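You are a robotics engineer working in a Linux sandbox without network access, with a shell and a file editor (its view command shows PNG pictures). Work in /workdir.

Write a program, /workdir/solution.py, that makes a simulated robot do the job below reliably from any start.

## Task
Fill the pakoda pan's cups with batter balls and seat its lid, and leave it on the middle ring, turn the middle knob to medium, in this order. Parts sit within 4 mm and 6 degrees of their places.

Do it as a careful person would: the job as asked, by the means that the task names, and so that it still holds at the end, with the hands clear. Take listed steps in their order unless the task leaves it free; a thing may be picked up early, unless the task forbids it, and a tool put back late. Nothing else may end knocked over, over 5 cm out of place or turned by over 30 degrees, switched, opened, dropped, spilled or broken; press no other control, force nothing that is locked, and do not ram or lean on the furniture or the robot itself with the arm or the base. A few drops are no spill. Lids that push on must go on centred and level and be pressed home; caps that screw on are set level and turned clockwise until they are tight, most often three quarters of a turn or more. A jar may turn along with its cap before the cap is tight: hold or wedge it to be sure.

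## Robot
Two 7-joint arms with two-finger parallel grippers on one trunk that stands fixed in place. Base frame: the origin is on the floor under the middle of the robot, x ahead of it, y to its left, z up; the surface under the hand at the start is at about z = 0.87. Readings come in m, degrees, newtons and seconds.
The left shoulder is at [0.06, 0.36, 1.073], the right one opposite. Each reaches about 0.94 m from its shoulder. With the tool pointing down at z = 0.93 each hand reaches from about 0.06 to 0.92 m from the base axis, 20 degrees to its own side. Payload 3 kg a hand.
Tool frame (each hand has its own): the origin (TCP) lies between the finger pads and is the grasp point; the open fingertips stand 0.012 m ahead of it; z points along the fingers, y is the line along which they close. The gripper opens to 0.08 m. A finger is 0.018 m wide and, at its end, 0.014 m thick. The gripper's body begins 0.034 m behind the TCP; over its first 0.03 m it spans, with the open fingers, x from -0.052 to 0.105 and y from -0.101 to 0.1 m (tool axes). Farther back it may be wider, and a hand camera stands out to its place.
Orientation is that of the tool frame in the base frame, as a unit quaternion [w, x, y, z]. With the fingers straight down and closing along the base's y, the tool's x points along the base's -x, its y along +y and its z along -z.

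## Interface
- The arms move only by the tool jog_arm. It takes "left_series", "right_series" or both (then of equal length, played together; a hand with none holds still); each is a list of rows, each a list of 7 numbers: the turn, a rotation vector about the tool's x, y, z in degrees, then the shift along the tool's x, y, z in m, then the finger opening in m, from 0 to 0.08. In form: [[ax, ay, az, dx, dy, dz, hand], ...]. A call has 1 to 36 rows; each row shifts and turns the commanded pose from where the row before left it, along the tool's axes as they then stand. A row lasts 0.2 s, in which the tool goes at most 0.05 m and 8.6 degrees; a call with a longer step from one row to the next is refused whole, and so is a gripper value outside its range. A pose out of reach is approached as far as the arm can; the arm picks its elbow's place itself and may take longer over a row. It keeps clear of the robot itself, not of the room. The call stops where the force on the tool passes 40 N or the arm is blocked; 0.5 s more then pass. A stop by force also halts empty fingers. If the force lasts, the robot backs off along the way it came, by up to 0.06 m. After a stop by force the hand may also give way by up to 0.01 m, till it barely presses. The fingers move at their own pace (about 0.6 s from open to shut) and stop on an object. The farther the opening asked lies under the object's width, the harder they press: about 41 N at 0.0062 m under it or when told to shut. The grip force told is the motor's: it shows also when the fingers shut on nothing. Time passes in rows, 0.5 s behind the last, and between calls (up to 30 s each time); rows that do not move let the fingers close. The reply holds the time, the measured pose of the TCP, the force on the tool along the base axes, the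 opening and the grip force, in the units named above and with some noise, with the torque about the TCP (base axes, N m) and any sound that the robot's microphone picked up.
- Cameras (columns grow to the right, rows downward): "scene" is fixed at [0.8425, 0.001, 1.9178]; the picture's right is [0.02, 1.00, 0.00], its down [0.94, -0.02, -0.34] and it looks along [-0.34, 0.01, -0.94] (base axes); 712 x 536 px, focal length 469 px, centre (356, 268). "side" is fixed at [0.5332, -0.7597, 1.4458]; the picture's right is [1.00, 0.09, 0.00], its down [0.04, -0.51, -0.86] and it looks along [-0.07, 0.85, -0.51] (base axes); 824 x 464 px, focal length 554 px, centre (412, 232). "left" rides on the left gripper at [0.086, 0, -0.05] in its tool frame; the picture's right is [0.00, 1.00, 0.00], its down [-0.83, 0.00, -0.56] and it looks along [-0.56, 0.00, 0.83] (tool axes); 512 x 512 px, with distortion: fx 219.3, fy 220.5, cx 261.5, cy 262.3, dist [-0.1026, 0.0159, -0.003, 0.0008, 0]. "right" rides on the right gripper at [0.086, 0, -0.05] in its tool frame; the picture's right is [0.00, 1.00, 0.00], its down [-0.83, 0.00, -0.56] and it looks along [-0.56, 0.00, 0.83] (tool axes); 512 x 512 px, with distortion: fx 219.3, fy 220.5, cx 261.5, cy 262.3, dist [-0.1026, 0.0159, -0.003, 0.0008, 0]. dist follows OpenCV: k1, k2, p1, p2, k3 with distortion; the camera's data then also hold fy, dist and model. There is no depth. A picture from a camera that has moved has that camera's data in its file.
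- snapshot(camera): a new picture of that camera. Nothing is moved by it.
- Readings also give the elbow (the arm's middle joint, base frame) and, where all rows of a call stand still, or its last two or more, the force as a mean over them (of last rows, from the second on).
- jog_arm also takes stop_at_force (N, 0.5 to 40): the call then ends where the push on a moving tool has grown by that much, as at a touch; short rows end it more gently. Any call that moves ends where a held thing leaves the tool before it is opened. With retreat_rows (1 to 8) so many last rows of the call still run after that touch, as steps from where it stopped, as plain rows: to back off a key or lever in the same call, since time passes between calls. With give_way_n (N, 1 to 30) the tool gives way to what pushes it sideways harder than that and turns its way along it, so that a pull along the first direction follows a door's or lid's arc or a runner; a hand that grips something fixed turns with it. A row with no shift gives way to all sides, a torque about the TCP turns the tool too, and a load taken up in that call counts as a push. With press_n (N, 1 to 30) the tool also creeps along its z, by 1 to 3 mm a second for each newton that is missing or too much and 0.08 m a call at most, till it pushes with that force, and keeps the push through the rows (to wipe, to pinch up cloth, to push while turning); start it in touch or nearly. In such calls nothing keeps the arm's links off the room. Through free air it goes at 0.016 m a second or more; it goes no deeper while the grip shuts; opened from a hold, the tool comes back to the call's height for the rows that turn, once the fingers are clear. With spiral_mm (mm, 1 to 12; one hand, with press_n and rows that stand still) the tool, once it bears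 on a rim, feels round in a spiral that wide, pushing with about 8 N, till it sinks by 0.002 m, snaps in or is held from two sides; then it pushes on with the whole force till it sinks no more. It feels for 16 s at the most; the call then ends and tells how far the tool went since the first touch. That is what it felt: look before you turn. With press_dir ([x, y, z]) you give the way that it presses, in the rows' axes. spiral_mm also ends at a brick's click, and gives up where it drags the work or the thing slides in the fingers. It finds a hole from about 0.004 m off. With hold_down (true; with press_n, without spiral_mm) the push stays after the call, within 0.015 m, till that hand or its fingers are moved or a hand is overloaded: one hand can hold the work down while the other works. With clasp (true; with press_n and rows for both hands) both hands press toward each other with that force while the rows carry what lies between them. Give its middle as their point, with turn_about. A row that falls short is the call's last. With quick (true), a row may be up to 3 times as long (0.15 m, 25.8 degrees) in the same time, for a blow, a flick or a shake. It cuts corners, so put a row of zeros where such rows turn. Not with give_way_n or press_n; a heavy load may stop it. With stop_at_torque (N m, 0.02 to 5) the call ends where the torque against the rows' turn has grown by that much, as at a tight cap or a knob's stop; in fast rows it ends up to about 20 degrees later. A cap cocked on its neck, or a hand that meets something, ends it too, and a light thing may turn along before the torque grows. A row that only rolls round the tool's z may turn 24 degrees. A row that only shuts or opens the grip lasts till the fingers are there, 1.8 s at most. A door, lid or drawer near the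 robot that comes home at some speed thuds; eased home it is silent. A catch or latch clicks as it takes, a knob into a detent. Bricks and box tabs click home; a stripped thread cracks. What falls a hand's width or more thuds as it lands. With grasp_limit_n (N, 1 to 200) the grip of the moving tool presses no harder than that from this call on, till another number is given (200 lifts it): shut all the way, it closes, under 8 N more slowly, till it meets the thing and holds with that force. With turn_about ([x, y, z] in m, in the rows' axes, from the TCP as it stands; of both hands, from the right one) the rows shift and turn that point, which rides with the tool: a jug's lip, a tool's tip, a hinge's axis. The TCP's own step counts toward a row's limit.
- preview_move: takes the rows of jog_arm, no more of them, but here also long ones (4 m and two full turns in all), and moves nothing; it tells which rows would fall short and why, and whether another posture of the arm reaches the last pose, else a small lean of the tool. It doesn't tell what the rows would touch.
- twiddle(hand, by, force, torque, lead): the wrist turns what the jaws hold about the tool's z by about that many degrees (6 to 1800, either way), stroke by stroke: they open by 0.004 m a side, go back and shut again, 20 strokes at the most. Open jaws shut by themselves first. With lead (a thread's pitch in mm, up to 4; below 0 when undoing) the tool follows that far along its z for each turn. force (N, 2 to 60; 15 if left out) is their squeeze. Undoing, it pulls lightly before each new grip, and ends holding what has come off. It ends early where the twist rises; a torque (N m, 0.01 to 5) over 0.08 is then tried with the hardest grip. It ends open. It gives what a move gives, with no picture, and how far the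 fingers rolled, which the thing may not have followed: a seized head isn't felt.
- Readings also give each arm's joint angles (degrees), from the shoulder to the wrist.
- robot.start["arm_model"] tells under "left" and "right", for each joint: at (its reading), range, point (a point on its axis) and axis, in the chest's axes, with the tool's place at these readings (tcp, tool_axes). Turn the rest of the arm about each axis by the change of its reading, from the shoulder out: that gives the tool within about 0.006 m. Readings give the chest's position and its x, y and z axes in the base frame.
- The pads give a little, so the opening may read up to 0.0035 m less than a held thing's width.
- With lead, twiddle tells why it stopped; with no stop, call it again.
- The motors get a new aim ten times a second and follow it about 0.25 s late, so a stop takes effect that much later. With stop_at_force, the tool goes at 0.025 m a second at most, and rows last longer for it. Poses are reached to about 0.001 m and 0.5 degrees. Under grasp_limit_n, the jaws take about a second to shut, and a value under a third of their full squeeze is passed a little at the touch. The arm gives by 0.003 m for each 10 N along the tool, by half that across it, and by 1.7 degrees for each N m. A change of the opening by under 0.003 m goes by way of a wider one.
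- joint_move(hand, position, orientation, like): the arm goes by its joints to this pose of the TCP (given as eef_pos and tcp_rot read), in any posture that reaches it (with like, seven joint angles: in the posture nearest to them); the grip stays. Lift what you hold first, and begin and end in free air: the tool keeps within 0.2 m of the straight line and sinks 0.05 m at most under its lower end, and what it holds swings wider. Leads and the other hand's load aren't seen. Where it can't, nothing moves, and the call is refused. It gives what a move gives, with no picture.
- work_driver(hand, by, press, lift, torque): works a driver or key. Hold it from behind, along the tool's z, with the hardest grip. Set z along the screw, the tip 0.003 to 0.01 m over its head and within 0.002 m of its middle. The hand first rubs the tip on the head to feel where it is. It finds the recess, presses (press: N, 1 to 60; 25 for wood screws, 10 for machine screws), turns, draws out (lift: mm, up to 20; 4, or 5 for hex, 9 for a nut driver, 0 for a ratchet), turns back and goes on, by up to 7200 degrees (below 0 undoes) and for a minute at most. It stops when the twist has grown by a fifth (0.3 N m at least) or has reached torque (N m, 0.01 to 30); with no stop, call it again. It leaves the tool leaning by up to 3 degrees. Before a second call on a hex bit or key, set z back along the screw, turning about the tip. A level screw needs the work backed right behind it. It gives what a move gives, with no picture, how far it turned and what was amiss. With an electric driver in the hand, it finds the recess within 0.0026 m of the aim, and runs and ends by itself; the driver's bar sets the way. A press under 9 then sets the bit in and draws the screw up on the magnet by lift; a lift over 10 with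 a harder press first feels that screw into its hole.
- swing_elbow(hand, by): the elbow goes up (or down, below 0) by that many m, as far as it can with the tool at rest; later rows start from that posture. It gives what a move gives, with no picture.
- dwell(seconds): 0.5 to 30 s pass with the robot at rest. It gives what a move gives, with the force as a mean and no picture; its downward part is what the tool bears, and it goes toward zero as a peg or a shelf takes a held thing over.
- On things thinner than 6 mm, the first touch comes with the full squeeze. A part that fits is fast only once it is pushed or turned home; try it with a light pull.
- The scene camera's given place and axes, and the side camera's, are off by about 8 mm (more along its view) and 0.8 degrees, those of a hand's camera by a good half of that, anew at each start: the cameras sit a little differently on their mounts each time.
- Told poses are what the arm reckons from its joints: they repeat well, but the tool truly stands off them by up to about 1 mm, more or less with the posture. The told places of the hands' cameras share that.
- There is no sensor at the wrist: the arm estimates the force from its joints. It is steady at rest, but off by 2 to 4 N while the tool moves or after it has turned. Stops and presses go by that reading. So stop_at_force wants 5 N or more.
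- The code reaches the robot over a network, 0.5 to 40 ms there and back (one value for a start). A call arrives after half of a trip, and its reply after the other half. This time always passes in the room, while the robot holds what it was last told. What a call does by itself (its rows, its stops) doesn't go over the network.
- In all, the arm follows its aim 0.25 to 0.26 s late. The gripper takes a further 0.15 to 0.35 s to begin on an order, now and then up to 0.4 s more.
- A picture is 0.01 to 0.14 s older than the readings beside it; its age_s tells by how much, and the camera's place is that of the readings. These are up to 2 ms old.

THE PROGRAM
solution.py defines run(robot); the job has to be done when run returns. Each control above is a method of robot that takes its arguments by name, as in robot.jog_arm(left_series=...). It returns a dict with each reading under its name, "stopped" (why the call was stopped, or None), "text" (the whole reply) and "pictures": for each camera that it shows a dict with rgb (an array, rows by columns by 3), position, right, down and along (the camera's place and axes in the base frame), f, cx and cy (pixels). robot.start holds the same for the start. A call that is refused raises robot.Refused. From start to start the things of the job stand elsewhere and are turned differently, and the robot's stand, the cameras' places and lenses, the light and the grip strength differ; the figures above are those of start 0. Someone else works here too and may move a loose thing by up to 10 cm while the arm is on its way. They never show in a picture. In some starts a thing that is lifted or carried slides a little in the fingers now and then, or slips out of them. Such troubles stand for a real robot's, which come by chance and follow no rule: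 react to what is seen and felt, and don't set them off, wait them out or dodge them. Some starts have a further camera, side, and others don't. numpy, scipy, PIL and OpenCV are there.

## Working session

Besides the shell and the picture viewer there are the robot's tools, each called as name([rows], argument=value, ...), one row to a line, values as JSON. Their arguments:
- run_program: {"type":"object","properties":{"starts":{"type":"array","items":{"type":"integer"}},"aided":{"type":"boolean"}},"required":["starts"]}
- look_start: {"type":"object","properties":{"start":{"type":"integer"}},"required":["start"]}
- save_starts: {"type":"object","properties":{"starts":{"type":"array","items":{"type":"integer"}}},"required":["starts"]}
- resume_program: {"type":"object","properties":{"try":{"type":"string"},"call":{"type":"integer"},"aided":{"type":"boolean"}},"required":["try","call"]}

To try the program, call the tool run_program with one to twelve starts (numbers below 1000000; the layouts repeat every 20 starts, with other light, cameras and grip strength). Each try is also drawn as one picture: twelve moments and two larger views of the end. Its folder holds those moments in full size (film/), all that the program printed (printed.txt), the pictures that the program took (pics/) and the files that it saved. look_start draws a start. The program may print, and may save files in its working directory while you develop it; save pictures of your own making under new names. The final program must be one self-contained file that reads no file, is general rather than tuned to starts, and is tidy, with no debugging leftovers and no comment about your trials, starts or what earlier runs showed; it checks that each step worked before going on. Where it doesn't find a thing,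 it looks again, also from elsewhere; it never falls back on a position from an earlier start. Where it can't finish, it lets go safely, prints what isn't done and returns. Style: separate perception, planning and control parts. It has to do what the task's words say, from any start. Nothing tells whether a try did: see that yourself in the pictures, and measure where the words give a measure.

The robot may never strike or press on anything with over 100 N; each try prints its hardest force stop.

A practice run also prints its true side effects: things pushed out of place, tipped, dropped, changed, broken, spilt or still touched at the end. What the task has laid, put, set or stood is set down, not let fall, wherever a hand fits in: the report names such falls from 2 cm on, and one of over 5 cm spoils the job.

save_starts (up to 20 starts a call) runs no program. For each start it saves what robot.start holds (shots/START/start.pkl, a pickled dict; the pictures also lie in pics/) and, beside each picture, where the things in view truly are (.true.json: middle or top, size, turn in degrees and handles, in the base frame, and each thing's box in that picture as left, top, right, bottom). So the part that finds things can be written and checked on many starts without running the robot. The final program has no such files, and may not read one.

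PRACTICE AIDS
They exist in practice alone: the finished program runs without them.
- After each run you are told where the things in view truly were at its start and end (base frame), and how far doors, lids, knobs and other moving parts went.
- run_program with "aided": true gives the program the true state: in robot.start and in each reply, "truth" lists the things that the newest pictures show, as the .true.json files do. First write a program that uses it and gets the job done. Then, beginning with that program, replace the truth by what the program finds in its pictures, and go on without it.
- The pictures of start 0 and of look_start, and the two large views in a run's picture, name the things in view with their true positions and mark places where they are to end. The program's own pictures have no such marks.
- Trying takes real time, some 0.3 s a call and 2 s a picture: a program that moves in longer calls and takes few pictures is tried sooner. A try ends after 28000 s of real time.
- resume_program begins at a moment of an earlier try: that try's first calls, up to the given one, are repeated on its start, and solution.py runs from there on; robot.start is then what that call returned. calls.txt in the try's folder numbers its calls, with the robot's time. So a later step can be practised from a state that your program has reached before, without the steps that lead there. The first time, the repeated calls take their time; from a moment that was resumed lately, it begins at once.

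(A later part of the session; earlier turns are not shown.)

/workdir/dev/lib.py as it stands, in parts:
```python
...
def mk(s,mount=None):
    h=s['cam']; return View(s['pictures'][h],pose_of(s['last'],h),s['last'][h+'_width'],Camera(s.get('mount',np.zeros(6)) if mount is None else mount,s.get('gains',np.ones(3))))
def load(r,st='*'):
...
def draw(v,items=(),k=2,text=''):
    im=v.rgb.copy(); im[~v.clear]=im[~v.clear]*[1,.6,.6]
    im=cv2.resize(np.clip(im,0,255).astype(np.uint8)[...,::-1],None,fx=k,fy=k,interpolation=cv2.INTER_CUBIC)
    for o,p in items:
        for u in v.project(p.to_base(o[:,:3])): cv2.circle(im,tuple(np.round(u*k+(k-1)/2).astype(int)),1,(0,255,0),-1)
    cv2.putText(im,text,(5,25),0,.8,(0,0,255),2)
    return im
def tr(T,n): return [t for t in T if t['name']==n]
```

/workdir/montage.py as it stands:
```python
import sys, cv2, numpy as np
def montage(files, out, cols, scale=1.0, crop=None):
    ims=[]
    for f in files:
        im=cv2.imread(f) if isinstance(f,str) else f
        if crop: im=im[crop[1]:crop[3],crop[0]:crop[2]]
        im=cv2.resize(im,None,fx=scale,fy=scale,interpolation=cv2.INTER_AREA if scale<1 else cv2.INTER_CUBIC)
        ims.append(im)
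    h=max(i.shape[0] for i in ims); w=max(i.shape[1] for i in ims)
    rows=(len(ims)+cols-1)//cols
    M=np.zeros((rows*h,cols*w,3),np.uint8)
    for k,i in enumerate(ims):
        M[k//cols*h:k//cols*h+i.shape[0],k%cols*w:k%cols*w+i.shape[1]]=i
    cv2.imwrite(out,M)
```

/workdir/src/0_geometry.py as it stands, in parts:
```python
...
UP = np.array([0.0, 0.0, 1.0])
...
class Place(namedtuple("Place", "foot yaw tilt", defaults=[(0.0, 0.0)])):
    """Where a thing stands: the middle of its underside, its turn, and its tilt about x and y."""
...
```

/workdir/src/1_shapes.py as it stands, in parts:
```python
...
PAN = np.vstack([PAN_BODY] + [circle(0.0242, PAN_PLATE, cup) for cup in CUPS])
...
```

run_program(starts=[1,4,7,9,10,12,15,16], aided=true)

```text
start 1: the program ran to its end; ended at 380 s after 189 calls; force stops 0; side effects: none; picture: runs/017_start1/film.png
truly, at the start (base frame, m): middle ring top [0.894, 0.054, 0.916], turned -90.0 degrees; pakoda pan middle [0.461, 0.067, 0.888], turned -90.0 degrees; batter ball middle [0.426, -0.119, 0.888], turned -90.0 degrees; batter ball middle [0.352, -0.331, 0.884], turned -125.0 degrees; batter ball middle [0.53, -0.272, 0.888], turned 5.0 degrees; batter ball middle [0.411, -0.257, 0.888], turned -88.0 degrees; batter ball middle [0.456, -0.34, 0.884], turned 28.0 degrees; batter ball middle [0.552, -0.127, 0.888], turned 130.0 degrees; batter ball middle [0.464, -0.198, 0.888], turned -74.0 degrees; glass lid middle [0.459, 0.322, 0.904], turned -90.0 degrees; middle knob middle [0.638, -0.156, 0.904], turned to 0.0 degrees (shut 0.0, open 160.0); pakoda middle [0.748, 0.248, 0.933], turned 43.0 degrees; pakoda middle [0.738, 0.294, 0.933], turned 82.0 degrees; frying pan middle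 [0.754, 0.224, 0.948], turned -114.0 degrees; pakoda middle [0.784, 0.276, 0.932], turned 129.0 degrees; front right knob middle [0.638, -0.312, 0.904], turned to 0.0 degrees (shut 0.0, open 160.0)
truly, at the end (base frame, m): middle ring top [0.894, 0.054, 0.916], turned -90.0 degrees; pakoda pan middle [0.844, 0.028, 0.93], turned -100.0 degrees; batter ball middle [0.894, -0.01, 0.935], turned -90.0 degrees; batter ball middle [0.835, -0.027, 0.935], turned -116.0 degrees; batter ball middle [0.8, 0.066, 0.935], turned -126.0 degrees; batter ball middle [0.854, 0.082, 0.935], turned -72.0 degrees; batter ball middle [0.791, 0.007, 0.935], turned -23.0 degrees; batter ball middle [0.844, 0.029, 0.935], turned 148.0 degrees; batter ball middle [0.896, 0.047, 0.935], turned -75.0 degrees; glass lid middle [0.845, 0.029, 0.967], turned -100.0 degrees; middle knob middle [0.638, -0.156, 0.904], turned to 0.0 degrees (shut 0.0, open 160.0); paper towel middle [0.465, -0.57, 0.87], its own corners [[0.358, -0.489, 0.871], [0.384, -0.677, 0.87], [0.572, -0.651, 0.87], [0.546, -0.463, 0.87]], 100% lying open; front right knob middle [0.638, -0.312, 0.904], turned to 0.0 degrees (shut 0.0, open 160.0)
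truly, parts that move: middle knob turns from 0 (shut) to 160 (open) degrees: 0 at the start, 0 to 0 on the way, 0 at the end; front right knob turns from 0 (shut) to 160 (open) degrees: 0 at the start, 0 to 0 on the way, 0 at the end; front left knob turns from 0 (shut) to 160 (open) degrees: 160 at the start, 160 to 160 on the way, 160 at the end; back left knob turns from 0 (shut) to 160 (open) degrees: 0 at the start, 0 to 0 on the way, 0 at the end; back right knob turns from 0 (shut) to 160 (open) degrees: 0 at the start, 0 to 0 on the way, 0 at the end; top pan drawer slides from 0 (shut) to 475 (open) mm: 0 at the start, 0 to 0 on the way, 0 at the end
Not done: setting the pan on the middle ring, turning the middle knob to medium, seeing that the pan still stands on the ring (the pan stands off the ring's middle).
calls 189 pictures 60 t 380.4
  !! 37 fill_cups/place_ball/carry {'stopped': 'the held thing left the tool (self-made)'}
  !! 123 seat_lid/put_lid/carry {'stopped': 'the held thing left the tool (self-made)'}

start 4: the program ran to its end; ended at 285 s after 153 calls; force stops 0; side effects: none; picture: runs/017_start4/film.png
truly, at the start (base frame, m): middle ring top [0.894, 0.054, 0.916], turned -90.0 degrees; pakoda pan middle [0.451, 0.056, 0.888], turned -90.0 degrees; batter ball middle [0.414, -0.129, 0.888], turned -90.0 degrees; batter ball middle [0.486, -0.13, 0.888], turned -37.0 degrees; batter ball middle [0.381, -0.326, 0.884], turned -6.0 degrees; batter ball middle [0.363, -0.137, 0.888], turned 2.0 degrees; batter ball middle [0.381, -0.192, 0.888], turned -97.0 degrees; batter ball middle [0.465, -0.327, 0.884], turned -8.0 degrees; batter ball middle [0.553, -0.336, 0.884], turned 128.0 degrees; glass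 lid middle [0.453, 0.311, 0.904], turned -90.0 degrees; middle knob middle [0.638, -0.156, 0.904], turned to 0.0 degrees (shut 0.0, open 160.0); pakoda middle [0.748, 0.248, 0.933], turned 43.0 degrees; pakoda middle [0.738, 0.294, 0.933], turned 82.0 degrees; frying pan middle [0.754, 0.224, 0.948], turned -114.0 degrees; pakoda middle [0.784, 0.276, 0.932], turned 129.0 degrees; pakoda middle [0.762, 0.336, 0.932], turned -27.0 degrees
truly, at the end (base frame, m): middle ring top [0.894, 0.054, 0.916], turned -90.0 degrees; pakoda pan middle [0.451, 0.056, 0.888], turned -90.0 degrees; batter ball middle [0.45, 0.055, 0.893], turned -82.0 degrees; batter ball middle [0.5, 0.081, 0.893], turned -2.0 degrees; batter ball middle [0.45, -0.002, 0.893], turned -7.0 degrees; batter ball middle [0.451, 0.109, 0.893], turned 106.0 degrees; batter ball middle [0.402, 0.084, 0.893], turned -148.0 degrees; batter ball middle [0.4, 0.028, 0.893], turned -124.0 degrees; batter ball middle [0.499, 0.025, 0.893], turned 8.0 degrees; glass lid middle [0.453, 0.204, 0.92], turned -90.0 degrees; middle knob middle [0.638, -0.156, 0.904], turned to 0.0 degrees (shut 0.0, open 160.0); paper towel middle [0.465, -0.57, 0.87], its own corners [[0.358, -0.489, 0.871], [0.384, -0.677, 0.87], [0.572, -0.651, 0.87], [0.546, -0.463, 0.87]], 100% lying open; front right knob middle [0.638, -0.312, 0.904], turned to 0.0 degrees (shut 0.0, open 160.0)
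truly, parts that move: middle knob turns from 0 (shut) to 160 (open) degrees: 0 at the start, 0 to 0 on the way, 0 at the end; front right knob turns from 0 (shut) to 160 (open) degrees: 0 at the start, 0 to 0 on the way, 0 at the end; front left knob turns from 0 (shut) to 160 (open) degrees: 160 at the start, 160 to 160 on the way, 160 at the end; back left knob turns from 0 (shut) to 160 (open) degrees: 0 at the start, 0 to 0 on the way, 0 at the end; back right knob turns from 0 (shut) to 160 (open) degrees: 0 at the start, 0 to 0 on the way, 0 at the end
Not done: seating the lid, setting the pan on the middle ring, turning the middle knob to medium, seeing that the pan still stands on the ring (the views of the lid don't agree).
calls 153 pictures 50 t 284.9
  !! 85 fill_cups/place_ball/carry {'stopped': 'the held thing left the tool (self-made)'}
  !! 135 seat_lid/put_lid/carry {'stopped': 'the held thing left the tool (self-made)'}

start 7: the program ran to its end; ended at 459 s after 219 calls; force stops 0; side effects: none; picture: runs/017_start7/film.png
truly, at the start (base frame, m): middle ring top [0.844, -0.046, 0.916], turned -90.0 degrees; pakoda pan middle [0.414, -0.003, 0.888], turned -89.0 degrees; batter ball middle [0.381, -0.188, 0.888], turned -89.0 degrees; batter ball middle [0.505, -0.166, 0.888], turned 157.0 degrees; batter ball middle [0.327, -0.426, 0.884], turned -171.0 degrees; batter ball middle [0.324, -0.194, 0.888], turned -14.0 degrees; batter ball middle [0.515, -0.274, 0.888], turned 43.0 degrees; batter ball middle [0.374, -0.347, 0.888], turned 135.0 degrees; batter ball middle [0.461, -0.432, 0.884], turned -113.0 degrees; glass lid middle [0.409, 0.252, 0.904], turned -89.0 degrees; middle knob middle [0.588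, -0.256, 0.904], turned to 0.0 degrees (shut 0.0, open 160.0); front right knob middle [0.588, -0.412, 0.904], turned to 0.0 degrees (shut 0.0, open 160.0); back right knob middle [0.588, -0.334, 0.904], turned to 0.0 degrees (shut 0.0, open 160.0); pakoda middle [0.698, 0.148, 0.933], turned 43.0 degrees; frying pan middle [0.704, 0.124, 0.948], turned -114.0 degrees; pakoda middle [0.688, 0.194, 0.933], turned 82.0 degrees
truly, at the end (base frame, m): middle ring top [0.844, -0.046, 0.916], turned -90.0 degrees; pakoda pan middle [0.414, -0.002, 0.888], turned -89.0 degrees; batter ball middle [0.412, -0.002, 0.893], turned -79.0 degrees; batter ball middle [0.461, 0.028, 0.893], turned -172.0 degrees; batter ball middle [0.464, -0.027, 0.893], turned 130.0 degrees; batter ball middle [0.415, 0.055, 0.893], turned 59.0 degrees; batter ball middle [0.366, 0.025, 0.893], turned 14.0 degrees; batter ball middle [0.369, -0.029, 0.893], turned 77.0 degrees; batter ball middle [0.415, -0.059, 0.893], turned -41.0 degrees; glass lid middle [0.414, 0.0, 0.925], turned -89.0 degrees; middle knob middle [0.588, -0.256, 0.904], turned to 0.0 degrees (shut 0.0, open 160.0); front right knob middle [0.588, -0.412, 0.904], turned to 0.0 degrees (shut 0.0, open 160.0); paper towel middle [0.415, -0.67, 0.87], its own corners [[0.308, -0.589, 0.871], [0.334, -0.777, 0.87], [0.522, -0.751, 0.87], [0.496, -0.563, 0.87]], 100% lying open; back right knob middle [0.588, -0.334, 0.904], turned to 0.0 degrees (shut 0.0, open 160.0); batter bowl middle [0.68, 0.655, 0.911], turned -90.0 degrees
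truly, parts that move: middle knob turns from 0 (shut) to 160 (open) degrees: 0 at the start, 0 to 0 on the way, 0 at the end; front right knob turns from 0 (shut) to 160 (open) degrees: 0 at the start, 0 to 0 on the way, 0 at the end; back right knob turns from 0 (shut) to 160 (open) degrees: 0 at the start, 0 to 0 on the way, 0 at the end; front left knob turns from 0 (shut) to 160 (open) degrees: 160 at the start, 160 to 160 on the way, 160 at the end; back left knob turns from 0 (shut) to 160 (open) degrees: 0 at the start, 0 to 0 on the way, 0 at the end; top pan drawer slides from 0 (shut) to 475 (open) mm: 0 at the start, 0 to 0 on the way, 0 at the end
Not done: setting the pan on the middle ring, turning the middle knob to medium, seeing that the pan still stands on the ring (the hands get no lasting hold of the pan's handles).
calls 219 pictures 68 t 458.7
  !! 61 fill_cups/place_ball/carry {'stopped': 'the held thing left the tool (self-made)'}
  !! 135 seat_lid/put_lid/carry {'stopped': 'the held thing left the tool (self-made)'}
  !! 151 seat_lid/put_lid/feel {'stopped': "stopped in row 7 (left hand): the force on the tool changed by as much as was asked; t

start 9: the program ran to its end; ended at 232 s after 122 calls; force stops 0; side effects: none; picture: runs/017_start9/film.png
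truly, at the start (base frame, m): middle ring top [0.794, 0.004, 0.916], turned -90.0 degrees; pakoda pan middle [0.356, 0.014, 0.888], turned -89.0 degrees; batter ball middle [0.325, -0.172, 0.888], turned -89.0 degrees; batter ball middle [0.444, -0.169, 0.888], turned 138.0 degrees; batter ball middle [0.292, -0.238, 0.888], turned 17.0 degrees; batter ball middle [0.354, -0.281, 0.888], turned -170.0 degrees; batter ball middle [0.289, -0.388, 0.884], turned -105.0 degrees; batter ball middle [0.402, -0.366, 0.884], turned -10.0 degrees; batter ball middle [0.455, -0.299, 0.888], turned -23.0 degrees; glass lid middle [0.351, 0.269, 0.904], turned -89.0 degrees; middle knob middle [0.538, -0.206, 0.904], turned to 0.0 degrees (shut 0.0, open 160.0); front right knob middle [0.538, -0.362, 0.904], turned to 0.0 degrees (shut 0.0, open 160.0); back right knob middle [0.538, -0.284, 0.904], turned to 0.0 degrees (shut 0.0, open 160.0); small burner cap middle [0.683, -0.258, 0.906], turned -90.0 degrees; back left knob middle [0.538, -0.128, 0.904], turned to 0.0 degrees (shut 0.0, open 160.0); small burner crown middle [0.683, -0.258, 0.895], turned -90.0 degrees
truly, at the end (base frame, m): middle ring top [0.794, 0.004, 0.916], turned -90.0 degrees; pakoda pan middle [0.356, 0.015, 0.888], turned -89.0 degrees; batter ball middle [0.355, 0.014, 0.893], turned -78.0 degrees; batter ball middle [0.404, 0.046, 0.893], turned 164.0 degrees; batter ball middle [0.359, 0.075, 0.893], turned 100.0 degrees; batter ball middle [0.308, 0.041, 0.893], turned 139.0 degrees; batter ball middle [0.353, -0.04, 0.89], turned 124.0 degrees; batter ball middle [0.355, 0.051, 0.909], turned -2.0 degrees; batter ball middle [0.309, -0.015, 0.893], turned 9.0 degrees; glass lid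 middle [0.351, 0.269, 0.904], turned -89.0 degrees; middle knob middle [0.538, -0.206, 0.904], turned to 0.0 degrees (shut 0.0, open 160.0); front right knob middle [0.538, -0.362, 0.904], turned to 0.0 degrees (shut 0.0, open 160.0); paper towel middle [0.365, -0.62, 0.87], its own corners [[0.258, -0.539, 0.871], [0.284, -0.727, 0.87], [0.472, -0.701, 0.87], [0.446, -0.513, 0.87]], 100% lying open; back right knob middle [0.538, -0.284, 0.904], turned to 0.0 degrees (shut 0.0, open 160.0); large steel plate middle [0.64, -0.6, 0.882], turned -90.0 degrees; batter bowl middle [0.63, 0.705, 0.911], turned -90.0 degrees
truly, parts that move: middle knob turns from 0 (shut) to 160 (open) degrees: 0 at the start, 0 to 0 on the way, 0 at the end; front right knob turns from 0 (shut) to 160 (open) degrees: 0 at the start, 0 to 0 on the way, 0 at the end; back right knob turns from 0 (shut) to 160 (open) degrees: 0 at the start, 0 to 0 on the way, 0 at the end; back left knob turns from 0 (shut) to 160 (open) degrees: 0 at the start, 0 to 0 on the way, 0 at the end; front left knob turns from 0 (shut) to 160 (open) degrees: 160 at the start, 160 to 160 on the way, 160 at the end
Not done: filling the cups with batter balls, seating the lid, setting the pan on the middle ring, turning the middle knob to medium, seeing that the pan still stands on the ring (the next batter ball is nowhere to be seen).
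calls 122 pictures 41 t 231.7
  !! 97 fill_cups/place_ball/carry {'stopped': 'the held thing left the tool (self-made)'}
  !! 108 fill_cups/place_ball/carry {'stopped': 'stopped in row 25 (right hand): the held thing left the tool; the commanded pose

start 10: the program ran to its end; ended at 427 s after 201 calls; force stops 0; side effects: none; picture: runs/017_start10/film.png
truly, at the start (base frame, m): middle ring top [0.844, 0.104, 0.916], turned -90.0 degrees; pakoda pan middle [0.404, 0.113, 0.888], turned -88.0 degrees; batter ball middle [0.374, -0.074, 0.888], turned -88.0 degrees; batter ball middle [0.48, -0.199, 0.888], turned 145.0 degrees; batter ball middle [0.343, -0.14, 0.888], turned 18.0 degrees; batter ball middle [0.475, -0.117, 0.888], turned -69.0 degrees; batter ball middle [0.356, -0.29, 0.884], turned -69.0 degrees; batter ball middle [0.487, -0.282, 0.884], turned -62.0 degrees; batter ball middle [0.504, -0.061, 0.888], turned -96.0 degrees; glass lid middle [0.394, 0.367, 0.904], turned -88.0 degrees; middle knob middle [0.588, -0.106, 0.904], turned to 0.0 degrees (shut 0.0, open 160.0); front right knob middle [0.588, -0.262, 0.904], turned to 0.0 degrees (shut 0.0, open 160.0); back right knob middle [0.588, -0.184, 0.904], turned to 0.0 degrees (shut 0.0, open 160.0); front left knob middle [0.588, 0.05, 0.904], turned to 160.0 degrees (shut 0.0, open 160.0); long steel tray middle [0.404, 0.113, 0.876], turned -88.0 degrees; pakoda middle [0.698, 0.298, 0.933], turned 43.0 degrees
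truly, at the end (base frame, m): middle ring top [0.844, 0.104, 0.916], turned -90.0 degrees; pakoda pan middle [0.404, 0.113, 0.888], turned -88.0 degrees; batter ball middle [0.402, 0.112, 0.893], turned -76.0 degrees; batter ball middle [0.356, 0.083, 0.893], turned -144.0 degrees; batter ball middle [0.354, 0.138, 0.893], turned -30.0 degrees; batter ball middle [0.401, 0.167, 0.893], turned 3.0 degrees; batter ball middle [0.452, 0.087, 0.893], turned -178.0 degrees; batter ball middle [0.405, 0.056, 0.893], turned -55.0 degrees; batter ball middle [0.449, 0.141, 0.893], turned -63.0 degrees; glass lid middle [0.404, 0.113, 0.925], turned -88.0 degrees; middle knob middle [0.588, -0.106, 0.904], turned to 0.0 degrees (shut 0.0, open 160.0); paper towel middle [0.415, -0.52, 0.87], its own corners [[0.308, -0.439, 0.871], [0.334, -0.627, 0.87], [0.522, -0.601, 0.87], [0.496, -0.413, 0.87]], 100% lying open; front right knob middle [0.588, -0.262, 0.904], turned to 0.0 degrees (shut 0.0, open 160.0); pakoda middle [0.712, 0.386, 0.932], turned -27.0 degrees; pakoda middle [0.688, 0.344, 0.933], turned 82.0 degrees; large steel plate middle [0.69, -0.5, 0.882], turned -90.0 degrees
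truly, parts that move: middle knob turns from 0 (shut) to 160 (open) degrees: 0 at the start, 0 to 0 on the way, 0 at the end; front right knob turns from 0 (shut) to 160 (open) degrees: 0 at the start, 0 to 0 on the way, 0 at the end; back right knob turns from 0 (shut) to 160 (open) degrees: 0 at the start, 0 to 0 on the way, 0 at the end; front left knob turns from 0 (shut) to 160 (open) degrees: 160 at the start, 160 to 160 on the way, 160 at the end; back left knob turns from 0 (shut) to 160 (open) degrees: 0 at the start, 0 to 0 on the way, 0 at the end
Not done: setting the pan on the middle ring, turning the middle knob to medium, seeing that the pan still stands on the ring (the hands get no lasting hold of the pan's handles).
calls 201 pictures 62 t 427.0

start 12: the program ran to its end; ended at 437 s after 216 calls; force stops 0; side effects: none; picture: runs/017_start12/film.png
truly, at the start (base frame, m): middle ring top [0.894, 0.054, 0.916], turned -90.0 degrees; pakoda pan middle [0.449, 0.058, 0.888], turned -90.0 degrees; batter ball middle [0.414, -0.127, 0.888], turned -90.0 degrees; batter ball middle [0.477, -0.104, 0.888], turned 85.0 degrees; batter ball middle [0.539, -0.334, 0.884], turned 91.0 degrees; batter ball middle [0.362, -0.242, 0.888], turned 106.0 degrees; batter ball middle [0.477, -0.335, 0.884], turned -69.0 degrees; batter ball middle [0.415, -0.257, 0.888], turned 175.0 degrees; batter ball middle [0.534, -0.262, 0.888], turned 148.0 degrees; glass lid middle [0.448, 0.313, 0.904], turned -90.0 degrees; middle knob middle [0.638, -0.156, 0.904], turned to 0.0 degrees (shut 0.0, open 160.0); pakoda middle [0.748, 0.248, 0.933], turned 43.0 degrees; pakoda middle [0.738, 0.294, 0.933], turned 82.0 degrees; frying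 pan middle [0.754, 0.224, 0.948], turned -114.0 degrees; front right knob middle [0.638, -0.312, 0.904], turned to 0.0 degrees (shut 0.0, open 160.0); back right knob middle [0.638, -0.234, 0.904], turned to 0.0 degrees (shut 0.0, open 160.0)
truly, at the end (base frame, m): middle ring top [0.894, 0.054, 0.916], turned -90.0 degrees; pakoda pan middle [0.849, 0.04, 0.93], turned -100.0 degrees; batter ball middle [0.899, 0.058, 0.935], turned -86.0 degrees; batter ball middle [0.849, 0.038, 0.935], turned 138.0 degrees; batter ball middle [0.891, -0.001, 0.935], turned -36.0 degrees; batter ball middle [0.857, 0.097, 0.935], turned -178.0 degrees; batter ball middle [0.836, -0.018, 0.935], turned -86.0 degrees; batter ball middle [0.811, 0.076, 0.936], turned 90.0 degrees; batter ball middle [0.798, 0.023, 0.935], turned 157.0 degrees; glass lid middle [0.849, 0.041, 0.967], turned -100.0 degrees; middle knob middle [0.638, -0.156, 0.904], turned to 0.0 degrees (shut 0.0, open 160.0); paper towel middle [0.465, -0.57, 0.87], its own corners [[0.358, -0.489, 0.871], [0.384, -0.677, 0.87], [0.572, -0.651, 0.87], [0.546, -0.463, 0.87]], 100% lying open; front right knob middle [0.638, -0.312, 0.904], turned to 0.0 degrees (shut 0.0, open 160.0)
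truly, parts that move: middle knob turns from 0 (shut) to 160 (open) degrees: 0 at the start, 0 to 0 on the way, 0 at the end; front right knob turns from 0 (shut) to 160 (open) degrees: 0 at the start, 0 to 0 on the way, 0 at the end; back right knob turns from 0 (shut) to 160 (open) degrees: 0 at the start, 0 to 0 on the way, 0 at the end; front left knob turns from 0 (shut) to 160 (open) degrees: 160 at the start, 160 to 160 on the way, 160 at the end; back left knob turns from 0 (shut) to 160 (open) degrees: 0 at the start, 0 to 0 on the way, 0 at the end
Not done: setting the pan on the middle ring, turning the middle knob to medium, seeing that the pan still stands on the ring (the pan stands off the ring's middle).
calls 216 pictures 66 t 437.3
  !! 167 move_pan/carry_pan/lead_pan {'stopped': 'the held thing left the tool (self-made)', 'stopped in row 9 (right hand)': 'the

start 15: the program ran to its end; ended at 464 s after 212 calls; force stops 0; side effects: spilled 43 ml or g; pakoda was pushed out of place; pakoda was pushed out of place; pakoda was pushed out of place; pakoda was pushed out of place; knob fl was changed; picture: runs/017_start15/film.png
truly, at the start (base frame, m): middle ring top [0.794, 0.104, 0.916], turned -90.0 degrees; pakoda pan middle [0.363, 0.145, 0.888], turned -91.0 degrees; batter ball middle [0.325, -0.04, 0.888], turned -91.0 degrees; batter ball middle [0.376, -0.166, 0.888], turned -130.0 degrees; batter ball middle [0.319, -0.095, 0.888], turned -101.0 degrees; batter ball middle [0.26, -0.234, 0.886], turned -176.0 degrees; batter ball middle [0.381, -0.084, 0.888], turned -120.0 degrees; batter ball middle [0.267, -0.159, 0.888], turned -100.0 degrees; batter ball middle [0.349, -0.286, 0.884], turned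 120.0 degrees; glass lid middle [0.365, 0.4, 0.904], turned -91.0 degrees; middle knob middle [0.538, -0.106, 0.904], turned to 0.0 degrees (shut 0.0, open 160.0); front right knob middle [0.538, -0.262, 0.904], turned to 0.0 degrees (shut 0.0, open 160.0); pakoda middle [0.648, 0.298, 0.933], turned 43.0 degrees; back right knob middle [0.538, -0.184, 0.904], turned to 0.0 degrees (shut 0.0, open 160.0); front left knob middle [0.538, 0.05, 0.904], turned to 160.0 degrees (shut 0.0, open 160.0); frying pan middle [0.654, 0.274, 0.948], turned -114.0 degrees
truly, at the end (base frame, m): middle ring top [0.794, 0.104, 0.916], turned -90.0 degrees; pakoda pan middle [0.363, 0.144, 0.888], turned -91.0 degrees; batter ball middle [0.364, 0.143, 0.893], turned -143.0 degrees; batter ball middle [0.316, 0.171, 0.893], turned 165.0 degrees; batter ball middle [0.364, 0.194, 0.893], turned -22.0 degrees; batter ball middle [0.363, 0.086, 0.893], turned -163.0 degrees; batter ball middle [0.406, 0.17, 0.893], turned -110.0 degrees; batter ball middle [0.311, 0.112, 0.893], turned -63.0 degrees; batter ball middle [0.409, 0.113, 0.893], turned 75.0 degrees; glass lid middle [0.362, 0.142, 0.925], turned -90.0 degrees; middle knob middle [0.538, -0.106, 0.904], turned to 0.0 degrees (shut 0.0, open 160.0); paper towel middle [0.365, -0.52, 0.87], its own corners [[0.258, -0.439, 0.871], [0.284, -0.627, 0.87], [0.472, -0.601, 0.87], [0.446, -0.413, 0.87]], 100% lying open; pakoda middle [0.618, 0.374, 0.932], turned -31.0 degrees; large steel plate middle [0.64, -0.5, 0.882], turned -90.0 degrees; front right knob middle [0.538, -0.262, 0.904], turned to 0.0 degrees (shut 0.0, open 160.0); pakoda middle [0.613, 0.335, 0.933], turned 156.0 degrees
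truly, parts that move: middle knob turns from 0 (shut) to 160 (open) degrees: 0 at the start, 0 to 0 on the way, 0 at the end; front right knob turns from 0 (shut) to 160 (open) degrees: 0 at the start, 0 to 0 on the way, 0 at the end; back right knob turns from 0 (shut) to 160 (open) degrees: 0 at the start, 0 to 0 on the way, 0 at the end; front left knob turns from 0 (shut) to 160 (open) degrees: 160 at the start, 88.7 to 160 on the way, 88.7 at the end; back left knob turns from 0 (shut) to 160 (open) degrees: 0 at the start, 0 to 0 on the way, 0 at the end
Not done: setting the pan on the middle ring, turning the middle knob to medium, seeing that the pan still stands on the ring (the hands get no lasting hold of the pan's handles).
calls 212 pictures 59 t 463.8
  !! 142 move_pan/take_handles/feel {'stopped': "stopped in row 9 (left hand): the force on the tool changed by as much as was ask
  !! 155 move_pan/carry_pan/lead_pan {'stopped': 'the held thing left the tool (self-made)'}
  !! 157 move_pan/carry_pan/feel {'stopped': "stopped in row 28 (left hand): the force on the tool changed by as much as was asked
  !! 184 move_pan/carry_pan/lead_pan {'stopped': 'stopped in row 8 (right hand): the held thing left the tool; the commanded pose

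start 16: the program ran to its end; ended at 441 s after 211 calls; force stops 0; side effects: none; picture: runs/017_start16/film.png
truly, at the start (base frame, m): middle ring top [0.794, 0.104, 0.916], turned -90.0 degrees; pakoda pan middle [0.364, 0.159, 0.888], turned -91.0 degrees; batter ball middle [0.326, -0.025, 0.888], turned -91.0 degrees; batter ball middle [0.391, -0.085, 0.888], turned 128.0 degrees; batter ball middle [0.277, -0.077, 0.888], turned 107.0 degrees; batter ball middle [0.457, -0.091, 0.888], turned 62.0 degrees; batter ball middle [0.449, -0.284, 0.884], turned -60.0 degrees; batter ball middle [0.3, -0.159, 0.888], turned 168.0 degrees; batter ball middle [0.362, -0.144, 0.888], turned 105.0 degrees; glass lid middle [0.366, 0.414, 0.904], turned -91.0 degrees; middle knob middle [0.538, -0.106, 0.904], turned to 0.0 degrees (shut 0.0, open 160.0); frying pan middle [0.654, 0.274, 0.948], turned -114.0 degrees; pakoda middle [0.648, 0.298, 0.933], turned 43.0 degrees; pakoda middle [0.684, 0.326, 0.932], turned 129.0 degrees; pakoda middle [0.734, 0.31, 0.932], turned -42.0 degrees; pakoda middle [0.638, 0.344, 0.933], turned 82.0 degrees
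truly, at the end (base frame, m): middle ring top [0.794, 0.104, 0.916], turned -90.0 degrees; pakoda pan middle [0.363, 0.174, 0.888], turned -90.0 degrees; batter ball middle [0.362, 0.173, 0.893], turned -82.0 degrees; batter ball middle [0.412, 0.202, 0.893], turned 126.0 degrees; batter ball middle [0.364, 0.232, 0.893], turned -167.0 degrees; batter ball middle [0.318, 0.199, 0.893], turned 20.0 degrees; batter ball middle [0.41, 0.145, 0.893], turned -110.0 degrees; batter ball middle [0.364, 0.117, 0.893], turned -160.0 degrees; batter ball middle [0.314, 0.146, 0.893], turned 111.0 degrees; glass lid middle [0.363, 0.176, 0.925], turned -90.0 degrees; middle knob middle [0.538, -0.106, 0.904], turned to 0.0 degrees (shut 0.0, open 160.0); paper towel middle [0.365, -0.52, 0.87], its own corners [[0.258, -0.439, 0.871], [0.284, -0.627, 0.87], [0.472, -0.601, 0.87], [0.446, -0.413, 0.87]], 100% lying open; large steel plate middle [0.64, -0.5, 0.882], turned -90.0 degrees; front right knob middle [0.538, -0.262, 0.904], turned to 0.0 degrees (shut 0.0, open 160.0); pakoda middle [0.662, 0.386, 0.932], turned -27.0 degrees; pakoda middle [0.638, 0.344, 0.933], turned 82.0 degrees
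truly, parts that move: middle knob turns from 0 (shut) to 160 (open) degrees: 0 at the start, 0 to 0 on the way, 0 at the end; front left knob turns from 0 (shut) to 160 (open) degrees: 160 at the start, 160 to 160 on the way, 160 at the end; back left knob turns from 0 (shut) to 160 (open) degrees: 0 at the start, 0 to 0 on the way, 0 at the end; front right knob turns from 0 (shut) to 160 (open) degrees: 0 at the start, 0 to 0 on the way, 0 at the end; back right knob turns from 0 (shut) to 160 (open) degrees: 0 at the start, 0 to 0 on the way, 0 at the end
Not done: setting the pan on the middle ring, turning the middle knob to medium, seeing that the pan still stands on the ring (the hands get no lasting hold of the pan's handles).
calls 211 pictures 62 t 440.7
  !! 126 seat_lid/put_lid {'stopped': 'the held thing left the tool (self-made)'}
  !! 206 move_pan/carry_pan/lead_pan {'stopped': 'the held thing left the tool (self-made)'}
```

```bash
cd /workdir && for s in 1 7 10 16; do grep -A1 "PIC.*take_handles" runs/017_start$s/log.txt | grep refine | cut -c1-130 | head -3; echo; done; cd dev; cat > t26.py <<'E'
from lib import *
ims=[]
for st,j in ((1,0),(1,1),(7,0),(10,0)):
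    s=[s for s in load(17,st) if s['tag'].endswith('take_handles')][j]
    t=tr(s['truth'],'pakoda pan')[0]
    ims.append(draw(mk(s),[(PAN,Place(np.array(t['centre'])-0.014*UP,t['yaw']+90))]))
montage(ims,'/workdir/v/a.png',2,0.55)
E
python3 t26.py
```

```text
    refine PAN [0.4621 0.0672 0.8738] 0.6 [0.44] err [ 1.1  0.2 -0.2] yaw -90.0 tilt 0
    refine PAN [0.8456 0.0303 0.9158] -9.4 [0.37] err [ 1.6  2.3 -0.2] yaw -100.0 tilt 0
    refine PAN [0.8452 0.0304 0.9158] -9.2 [0.37] err [ 1.2  2.4 -0.2] yaw -100.0 tilt 0

    refine PAN [0.4123 0.0051 0.8732] 1.7 [0.32] err [-1.7  7.1 -0.8] yaw -89.0 tilt 0
    refine PAN [ 0.4144 -0.0018  0.8732] 0.5 [0.38] err [ 0.4  0.2 -0.8] yaw -89.0 tilt 0
    refine PAN [0.4149 0.0044 0.8732] 0.3 [0.29] err [ 0.9  6.4 -0.8] yaw -89.0 tilt 0

    refine PAN [0.4037 0.1185 0.8734] 1.5 [0.42] err [-0.3  5.5 -0.6] yaw -88.0 tilt 0
    refine PAN [0.4036 0.1179 0.8734] 2.1 [0.4] err [-0.4  4.9 -0.6] yaw -88.0 tilt 0
    refine PAN [0.4021 0.1186 0.8734] 2.7 [0.42] err [-1.9  5.6 -0.6] yaw -88.0 tilt 0

    refine PAN [0.3619 0.1658 0.8734] 0.3 [0.37] err [-2.1  6.8 -0.6] yaw -91.0 tilt 0
    refine PAN [0.3658 0.1658 0.8734] -1.8 [0.38] err [ 1.8  6.8 -0.6] yaw -91.0 tilt 0
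    refine PAN [0.3664 0.1663 0.8734] -0.5 [0.4] err [ 2.4  7.3 -0.6] yaw -91.0 tilt 0
```

View /workdir/v/a.png

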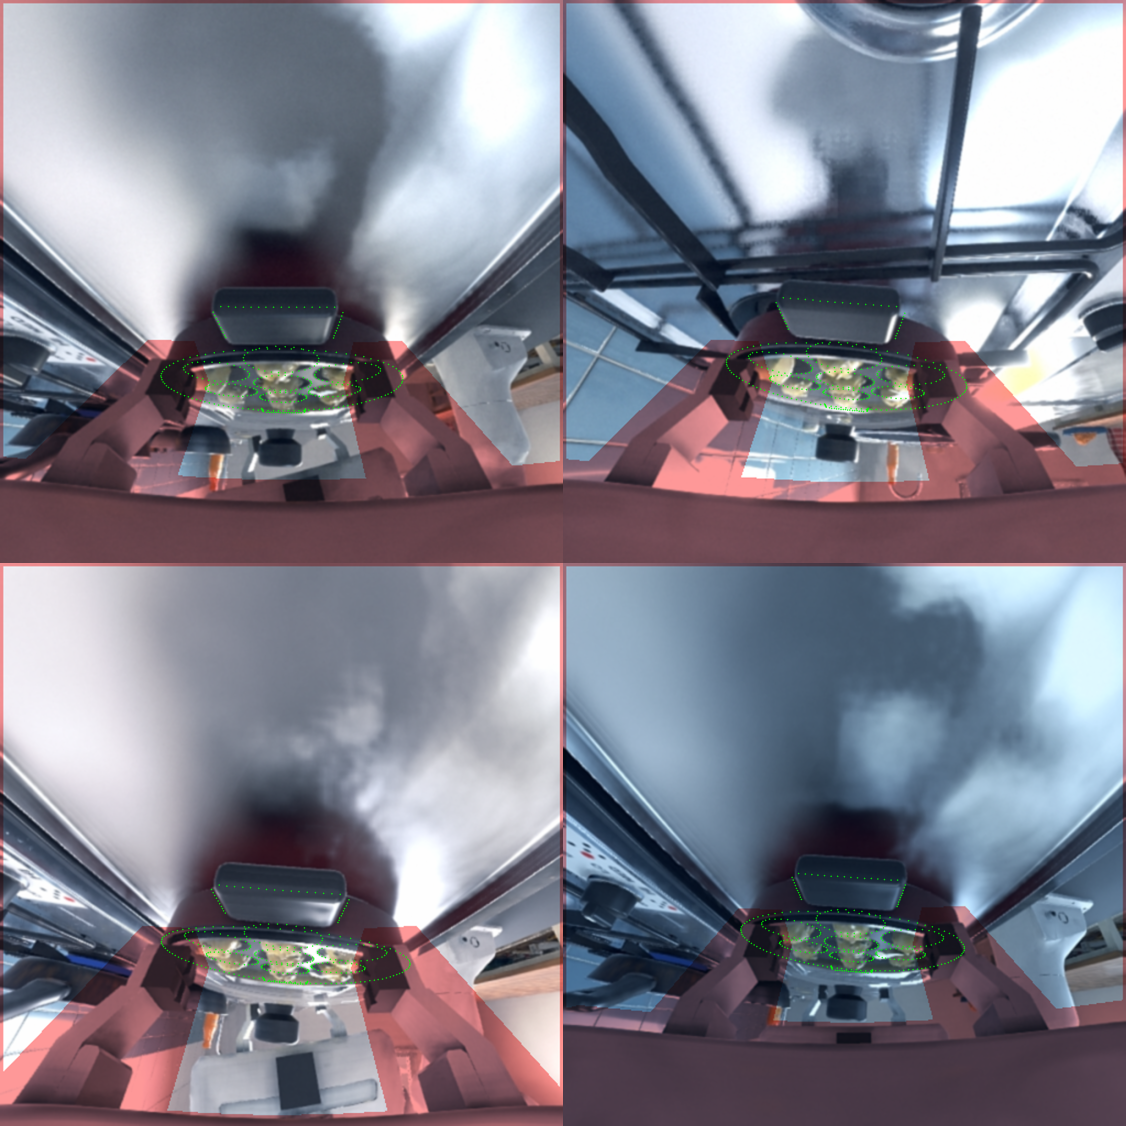

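```bash
cd /workdir && f(){ awk -v a=$2 -v b=$3 '$1+0==a&&$0!~/^ /{p=1} $1+0==b&&$0!~/^ /{exit} p' runs/017_start$1/log.txt | sed 's/move_pan\///; s/fill_cups\///; s/seat_lid\///' | cut -c1-${4:-170}; }; echo 15; f 15 153 160; f 15 182 187; echo 12; f 12 166 172; echo 16; f 16 206 209
```

```text
15
153 296.6 take_handles/grip left 1 [0.3632, 0.2538, 0.8942] F [-0.6, -0.6, -0.5] w 0.0521 28.3
153 296.6 take_handles/grip right 1 [0.3616, 0.027, 0.8942] F [-1.6, -0.1, -0.2] w 0.0521 28.0
       [('ring', [0.794, 0.104, 0.916], -90.0, None), (' pan', [0.363, 0.145, 0.888], -90.0, 0), (' lid', [0.364, 0.145, 0.925], -91.0, 0)]
154 298.3 carry_pan/lead_pan left 6 [0.363, 0.2536, 0.9078] F [-1.3, 0.9, -4.8] w 0.0521 27.8
154 298.3 carry_pan/lead_pan right 6 [0.3618, 0.0269, 0.908] F [-0.7, 0.6, -5.6] w 0.0521 27.9
       [('ring', [0.794, 0.104, 0.916], -90.0, None), (' pan', [0.363, 0.145, 0.902], -90.0, 0), (' lid', [0.364, 0.145, 0.939], -91.0, 0)]
FAULT ('carry_pan/lead_pan', 2, 'r', 0.4)
155 302.7 carry_pan/lead_pan left 34 [0.5772, 0.2309, 1.0249] F [-2.2, -2.4, -3.7] w 0.0521 27.9
155 302.7 carry_pan/lead_pan right 34 [0.5772, 0.0056, 1.0254] F [-0.9, 0.0, 0.7] w 0.0 19.9
       [('ring', [0.794, 0.104, 0.916], -90.0, None), (' pan', [0.576, 0.136, 0.969], -91.0, 26), (' lid', [0.575, 0.118, 1.001], -91.0, 26)]
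  !! 155 carry_pan/lead_pan {'stopped': 'the held thing left the tool (self-made)'}
156 308.1 carry_pan left 24 [0.364, 0.2527, 1.0272] F [0.8, -0.2, -5.2] w 0.0521 27.7
156 308.1 carry_pan right 24 [0.3611, 0.0256, 1.0249] F [0.4, -0.7, 0.6] w 0.0 19.7
       [('ring', [0.794, 0.104, 0.916], -90.0, None), (' pan', [0.365, 0.171, 0.953], -90.0, 38), (' lid', [0.365, 0.147, 0.981], -90.0, 38)]
157 314.2 carry_pan/feel left 29 [0.3639, 0.2531, 0.8992] F [1.7, -1.0, -1.9] w 0.0518 28.1
157 314.2 carry_pan/feel right 29 [0.3612, 0.0276, 0.9284] F [-0.7, 1.4, -1.2] w 0.0 19.6
       [('ring', [0.794, 0.104, 0.916], -90.0, None), (' pan', [0.363, 0.144, 0.888], -91.0, 0), (' lid', [0.363, 0.142, 0.925], -91.0, 0)]
  !! 157 carry_pan/feel {'stopped': "stopped in row 28 (left hand): the force on the tool changed by as much as was asked; the commanded pose now lies on the row's line, 
158 315.5 carry_pan/leave_handles/grip left 1 [0.3638, 0.253, 0.8993] F [1.0, 0.0, 0.4] w 0.064 0.1
158 315.5 carry_pan/leave_handles/grip right 1 [0.3612, 0.0276, 0.9284] F [-0.1, 0.7, -1.2] w 0.0637 0.0
       [('ring', [0.794, 0.104, 0.916], -90.0, None), (' pan', [0.363, 0.144, 0.888], -91.0, 0), (' lid', [0.363, 0.142, 0.925], -91.0, 0)]
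159 317.2 carry_pan/leave_handles left 6 [0.3632, 0.2531, 0.9293] F [-0.1, -0.4, 0.3] w 0.064 0.1
159 317.2 carry_pan/leave_handles right 6 [0.3609, 0.0268, 0.9295] F [-0.9, 1.2, -2.3] w 0.0637 0.0
       [('ring', [0.794, 0.104, 0.916], -90.0, None), (' pan', [0.363, 0.144, 0.888], -91.0, 0), (' lid', [0.363, 0.142, 0.925], -91.0, 0)]
182 380.2 take_handles/grip left 1 [0.3642, 0.2526, 0.8946] F [2.5, -0.7, 0.8] w 0.0521 27.7
182 380.2 take_handles/grip right 1 [0.362, 0.0253, 0.8937] F [0.4, -0.7, 0.3] w 0.0521 28.1
       [('ring', [0.794, 0.104, 0.916], -90.0, None), (' pan', [0.364, 0.144, 0.888], -91.0, 0), (' lid', [0.364, 0.142, 0.925], -91.0, 0)]
183 381.9 carry_pan/lead_pan left 6 [0.3642, 0.2525, 0.908] F [1.9, -1.2, -5.8] w 0.0521 27.9
183 381.9 carry_pan/lead_pan right 6 [0.3622, 0.025, 0.9075] F [-1.4, -0.2, -4.1] w 0.0518 28.0
       [('ring', [0.794, 0.104, 0.916], -90.0, None), (' pan', [0.364, 0.144, 0.902], -90.0, 0), (' lid', [0.364, 0.142, 0.939], -91.0, 0)]
184 384.0 carry_pan/lead_pan left 34 [0.3759, 0.252, 1.026] F [3.7, -0.1, -5.4] w 0.0521 27.9
184 384.0 carry_pan/lead_pan right 34 [0.375, 0.0237, 1.0239] F [2.7, -1.1, -0.6] w 0.0 19.1
       [('ring', [0.794, 0.104, 0.916], -90.0, None), (' pan', [0.374, 0.171, 0.953], -92.0, 38), (' lid', [0.373, 0.147, 0.981], -92.0, 38)]
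  !! 184 carry_pan/lead_pan {'stopped': 'stopped in row 8 (right hand): the held thing left the tool; the commanded pose is now the measured one', 'stopped in row 8 (righ
185 385.4 carry_pan left 4 [0.3626, 0.2517, 1.0259] F [2.4, 0.9, -3.8] w 0.0518 27.9
185 385.4 carry_pan right 4 [0.3589, 0.0263, 1.0261] F [0.0, -1.1, -0.8] w 0.0 19.1
       [('ring', [0.794, 0.104, 0.916], -90.0, None), (' pan', [0.363, 0.17, 0.953], -90.0, 38), (' lid', [0.363, 0.147, 0.981], -90.0, 38)]
186 391.6 carry_pan/feel left 29 [0.3632, 0.2519, 0.8986] F [-0.2, 1.5, -3.9] w 0.0518 28.3
186 391.6 carry_pan/feel right 29 [0.3613, 0.0257, 0.9286] F [0.5, 0.8, 0.3] w 0.0 19.3
       [('ring', [0.794, 0.104, 0.916], -90.0, None), (' pan', [0.362, 0.144, 0.889], -91.0, 0), (' lid', [0.362, 0.141, 0.925], -90.0, 0)]
  !! 186 carry_pan/feel {'stopped': "stopped in row 28 (left hand): the force on the tool changed by as much as was asked; the commanded pose now lies on the row's line, 
12
166 325.0 carry_pan/lead_pan left 6 [0.4479, 0.1638, 0.9113] F [2.3, -1.3, -6.3] w 0.0534 37.5
166 325.0 carry_pan/lead_pan right 6 [0.4504, -0.0594, 0.9075] F [-1.0, 3.5, -4.4] w 0.052 37.1
       [('ring', [0.894, 0.054, 0.916], -90.0, None), (' pan', [0.45, 0.058, 0.902], -90.0, 0), (' lid', [0.45, 0.058, 0.939], -88.0, 0)]
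FAULT ('carry_pan/lead_pan', 2, 'l', 0.15)
167 327.5 carry_pan/lead_pan left 34 [0.4932, 0.1623, 1.0263] F [0.3, 0.4, -1.6] w 0.0 27.1
167 327.5 carry_pan/lead_pan right 34 [0.492, -0.063, 1.0232] F [-0.4, 0.3, 0.5] w 0.0 24.2
       [('ring', [0.894, 0.054, 0.916], -90.0, None), (' pan', [0.461, 0.084, 0.888], -84.0, 0), (' lid', [0.461, 0.086, 0.925], -85.0, 0)]
  !! 167 carry_pan/lead_pan {'stopped': 'the held thing left the tool (self-made)', 'stopped in row 9 (right hand)': 'the held thing left the tool; the commanded pose is 
168 328.8 carry_pan/leave_handles/grip left 1 [0.4913, 0.1619, 1.028] F [-1.1, 0.3, -1.8] w 0.0644 0.1
168 328.8 carry_pan/leave_handles/grip right 1 [0.4899, -0.0615, 1.0241] F [-0.9, 1.8, 1.1] w 0.0644 0.1
       [('ring', [0.894, 0.054, 0.916], -90.0, None), (' pan', [0.461, 0.084, 0.888], -84.0, 0), (' lid', [0.461, 0.086, 0.925], -85.0, 0)]
169 331.9 carry_pan/leave_handles left 13 [0.4424, 0.1622, 0.9375] F [5.6, 3.2, 16.2] w 0.0637 0.0
169 331.9 carry_pan/leave_handles right 13 [0.4504, -0.0601, 0.9291] F [-0.6, 1.7, 1.7] w 0.0644 0.0
       [('ring', [0.894, 0.054, 0.916], -90.0, None), (' pan', [0.461, 0.084, 0.888], -84.0, 0), (' lid', [0.46, 0.085, 0.925], -84.0, 0)]
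170 336.2 park/travel left 19 [0.4144, 0.4989, 1.1955] F [-2.4, -0.1, -4.9] w 0.0644 0.0
171 340.3 find_pan/travel right 18 [0.4946, 0.0749, 1.0209] F [-2.1, 2.0, 1.3] w 0.0644 0.2
16
206 426.2 carry_pan/lead_pan left 34 [0.3856, 0.2673, 1.0253] F [0.4, 0.2, 0.3] w 0.0 31.1
206 426.2 carry_pan/lead_pan right 34 [0.3829, 0.0406, 1.024] F [0.1, 0.8, -0.3] w 0.0 31.5
       [('ring', [0.794, 0.104, 0.916], -90.0, None), (' pan', [0.363, 0.174, 0.888], -90.0, 0), (' lid', [0.363, 0.176, 0.925], -90.0, 0)]
  !! 206 carry_pan/lead_pan {'stopped': 'the held thing left the tool (self-made)'}
207 427.5 carry_pan/leave_handles/grip left 1 [0.3856, 0.2673, 1.0253] F [0.5, 0.2, 0.0] w 0.064 0.1
207 427.5 carry_pan/leave_handles/grip right 1 [0.3829, 0.0407, 1.024] F [0.1, 0.9, -0.2] w 0.0637 0.0
       [('ring', [0.794, 0.104, 0.916], -90.0, None), (' pan', [0.363, 0.174, 0.888], -90.0, 0), (' lid', [0.363, 0.176, 0.925], -90.0, 0)]
208 430.4 carry_pan/leave_handles left 12 [0.3667, 0.2697, 0.9293] F [-1.1, -1.0, -1.7] w 0.064 0.0
208 430.4 carry_pan/leave_handles right 12 [0.363, 0.0439, 0.9302] F [-0.6, 0.3, -0.3] w 0.0637 0.1
       [('ring', [0.794, 0.104, 0.916], -90.0, None), (' pan', [0.363, 0.174, 0.888], -90.0, 0), (' lid', [0.363, 0.176, 0.925], -90.0, 0)]
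```

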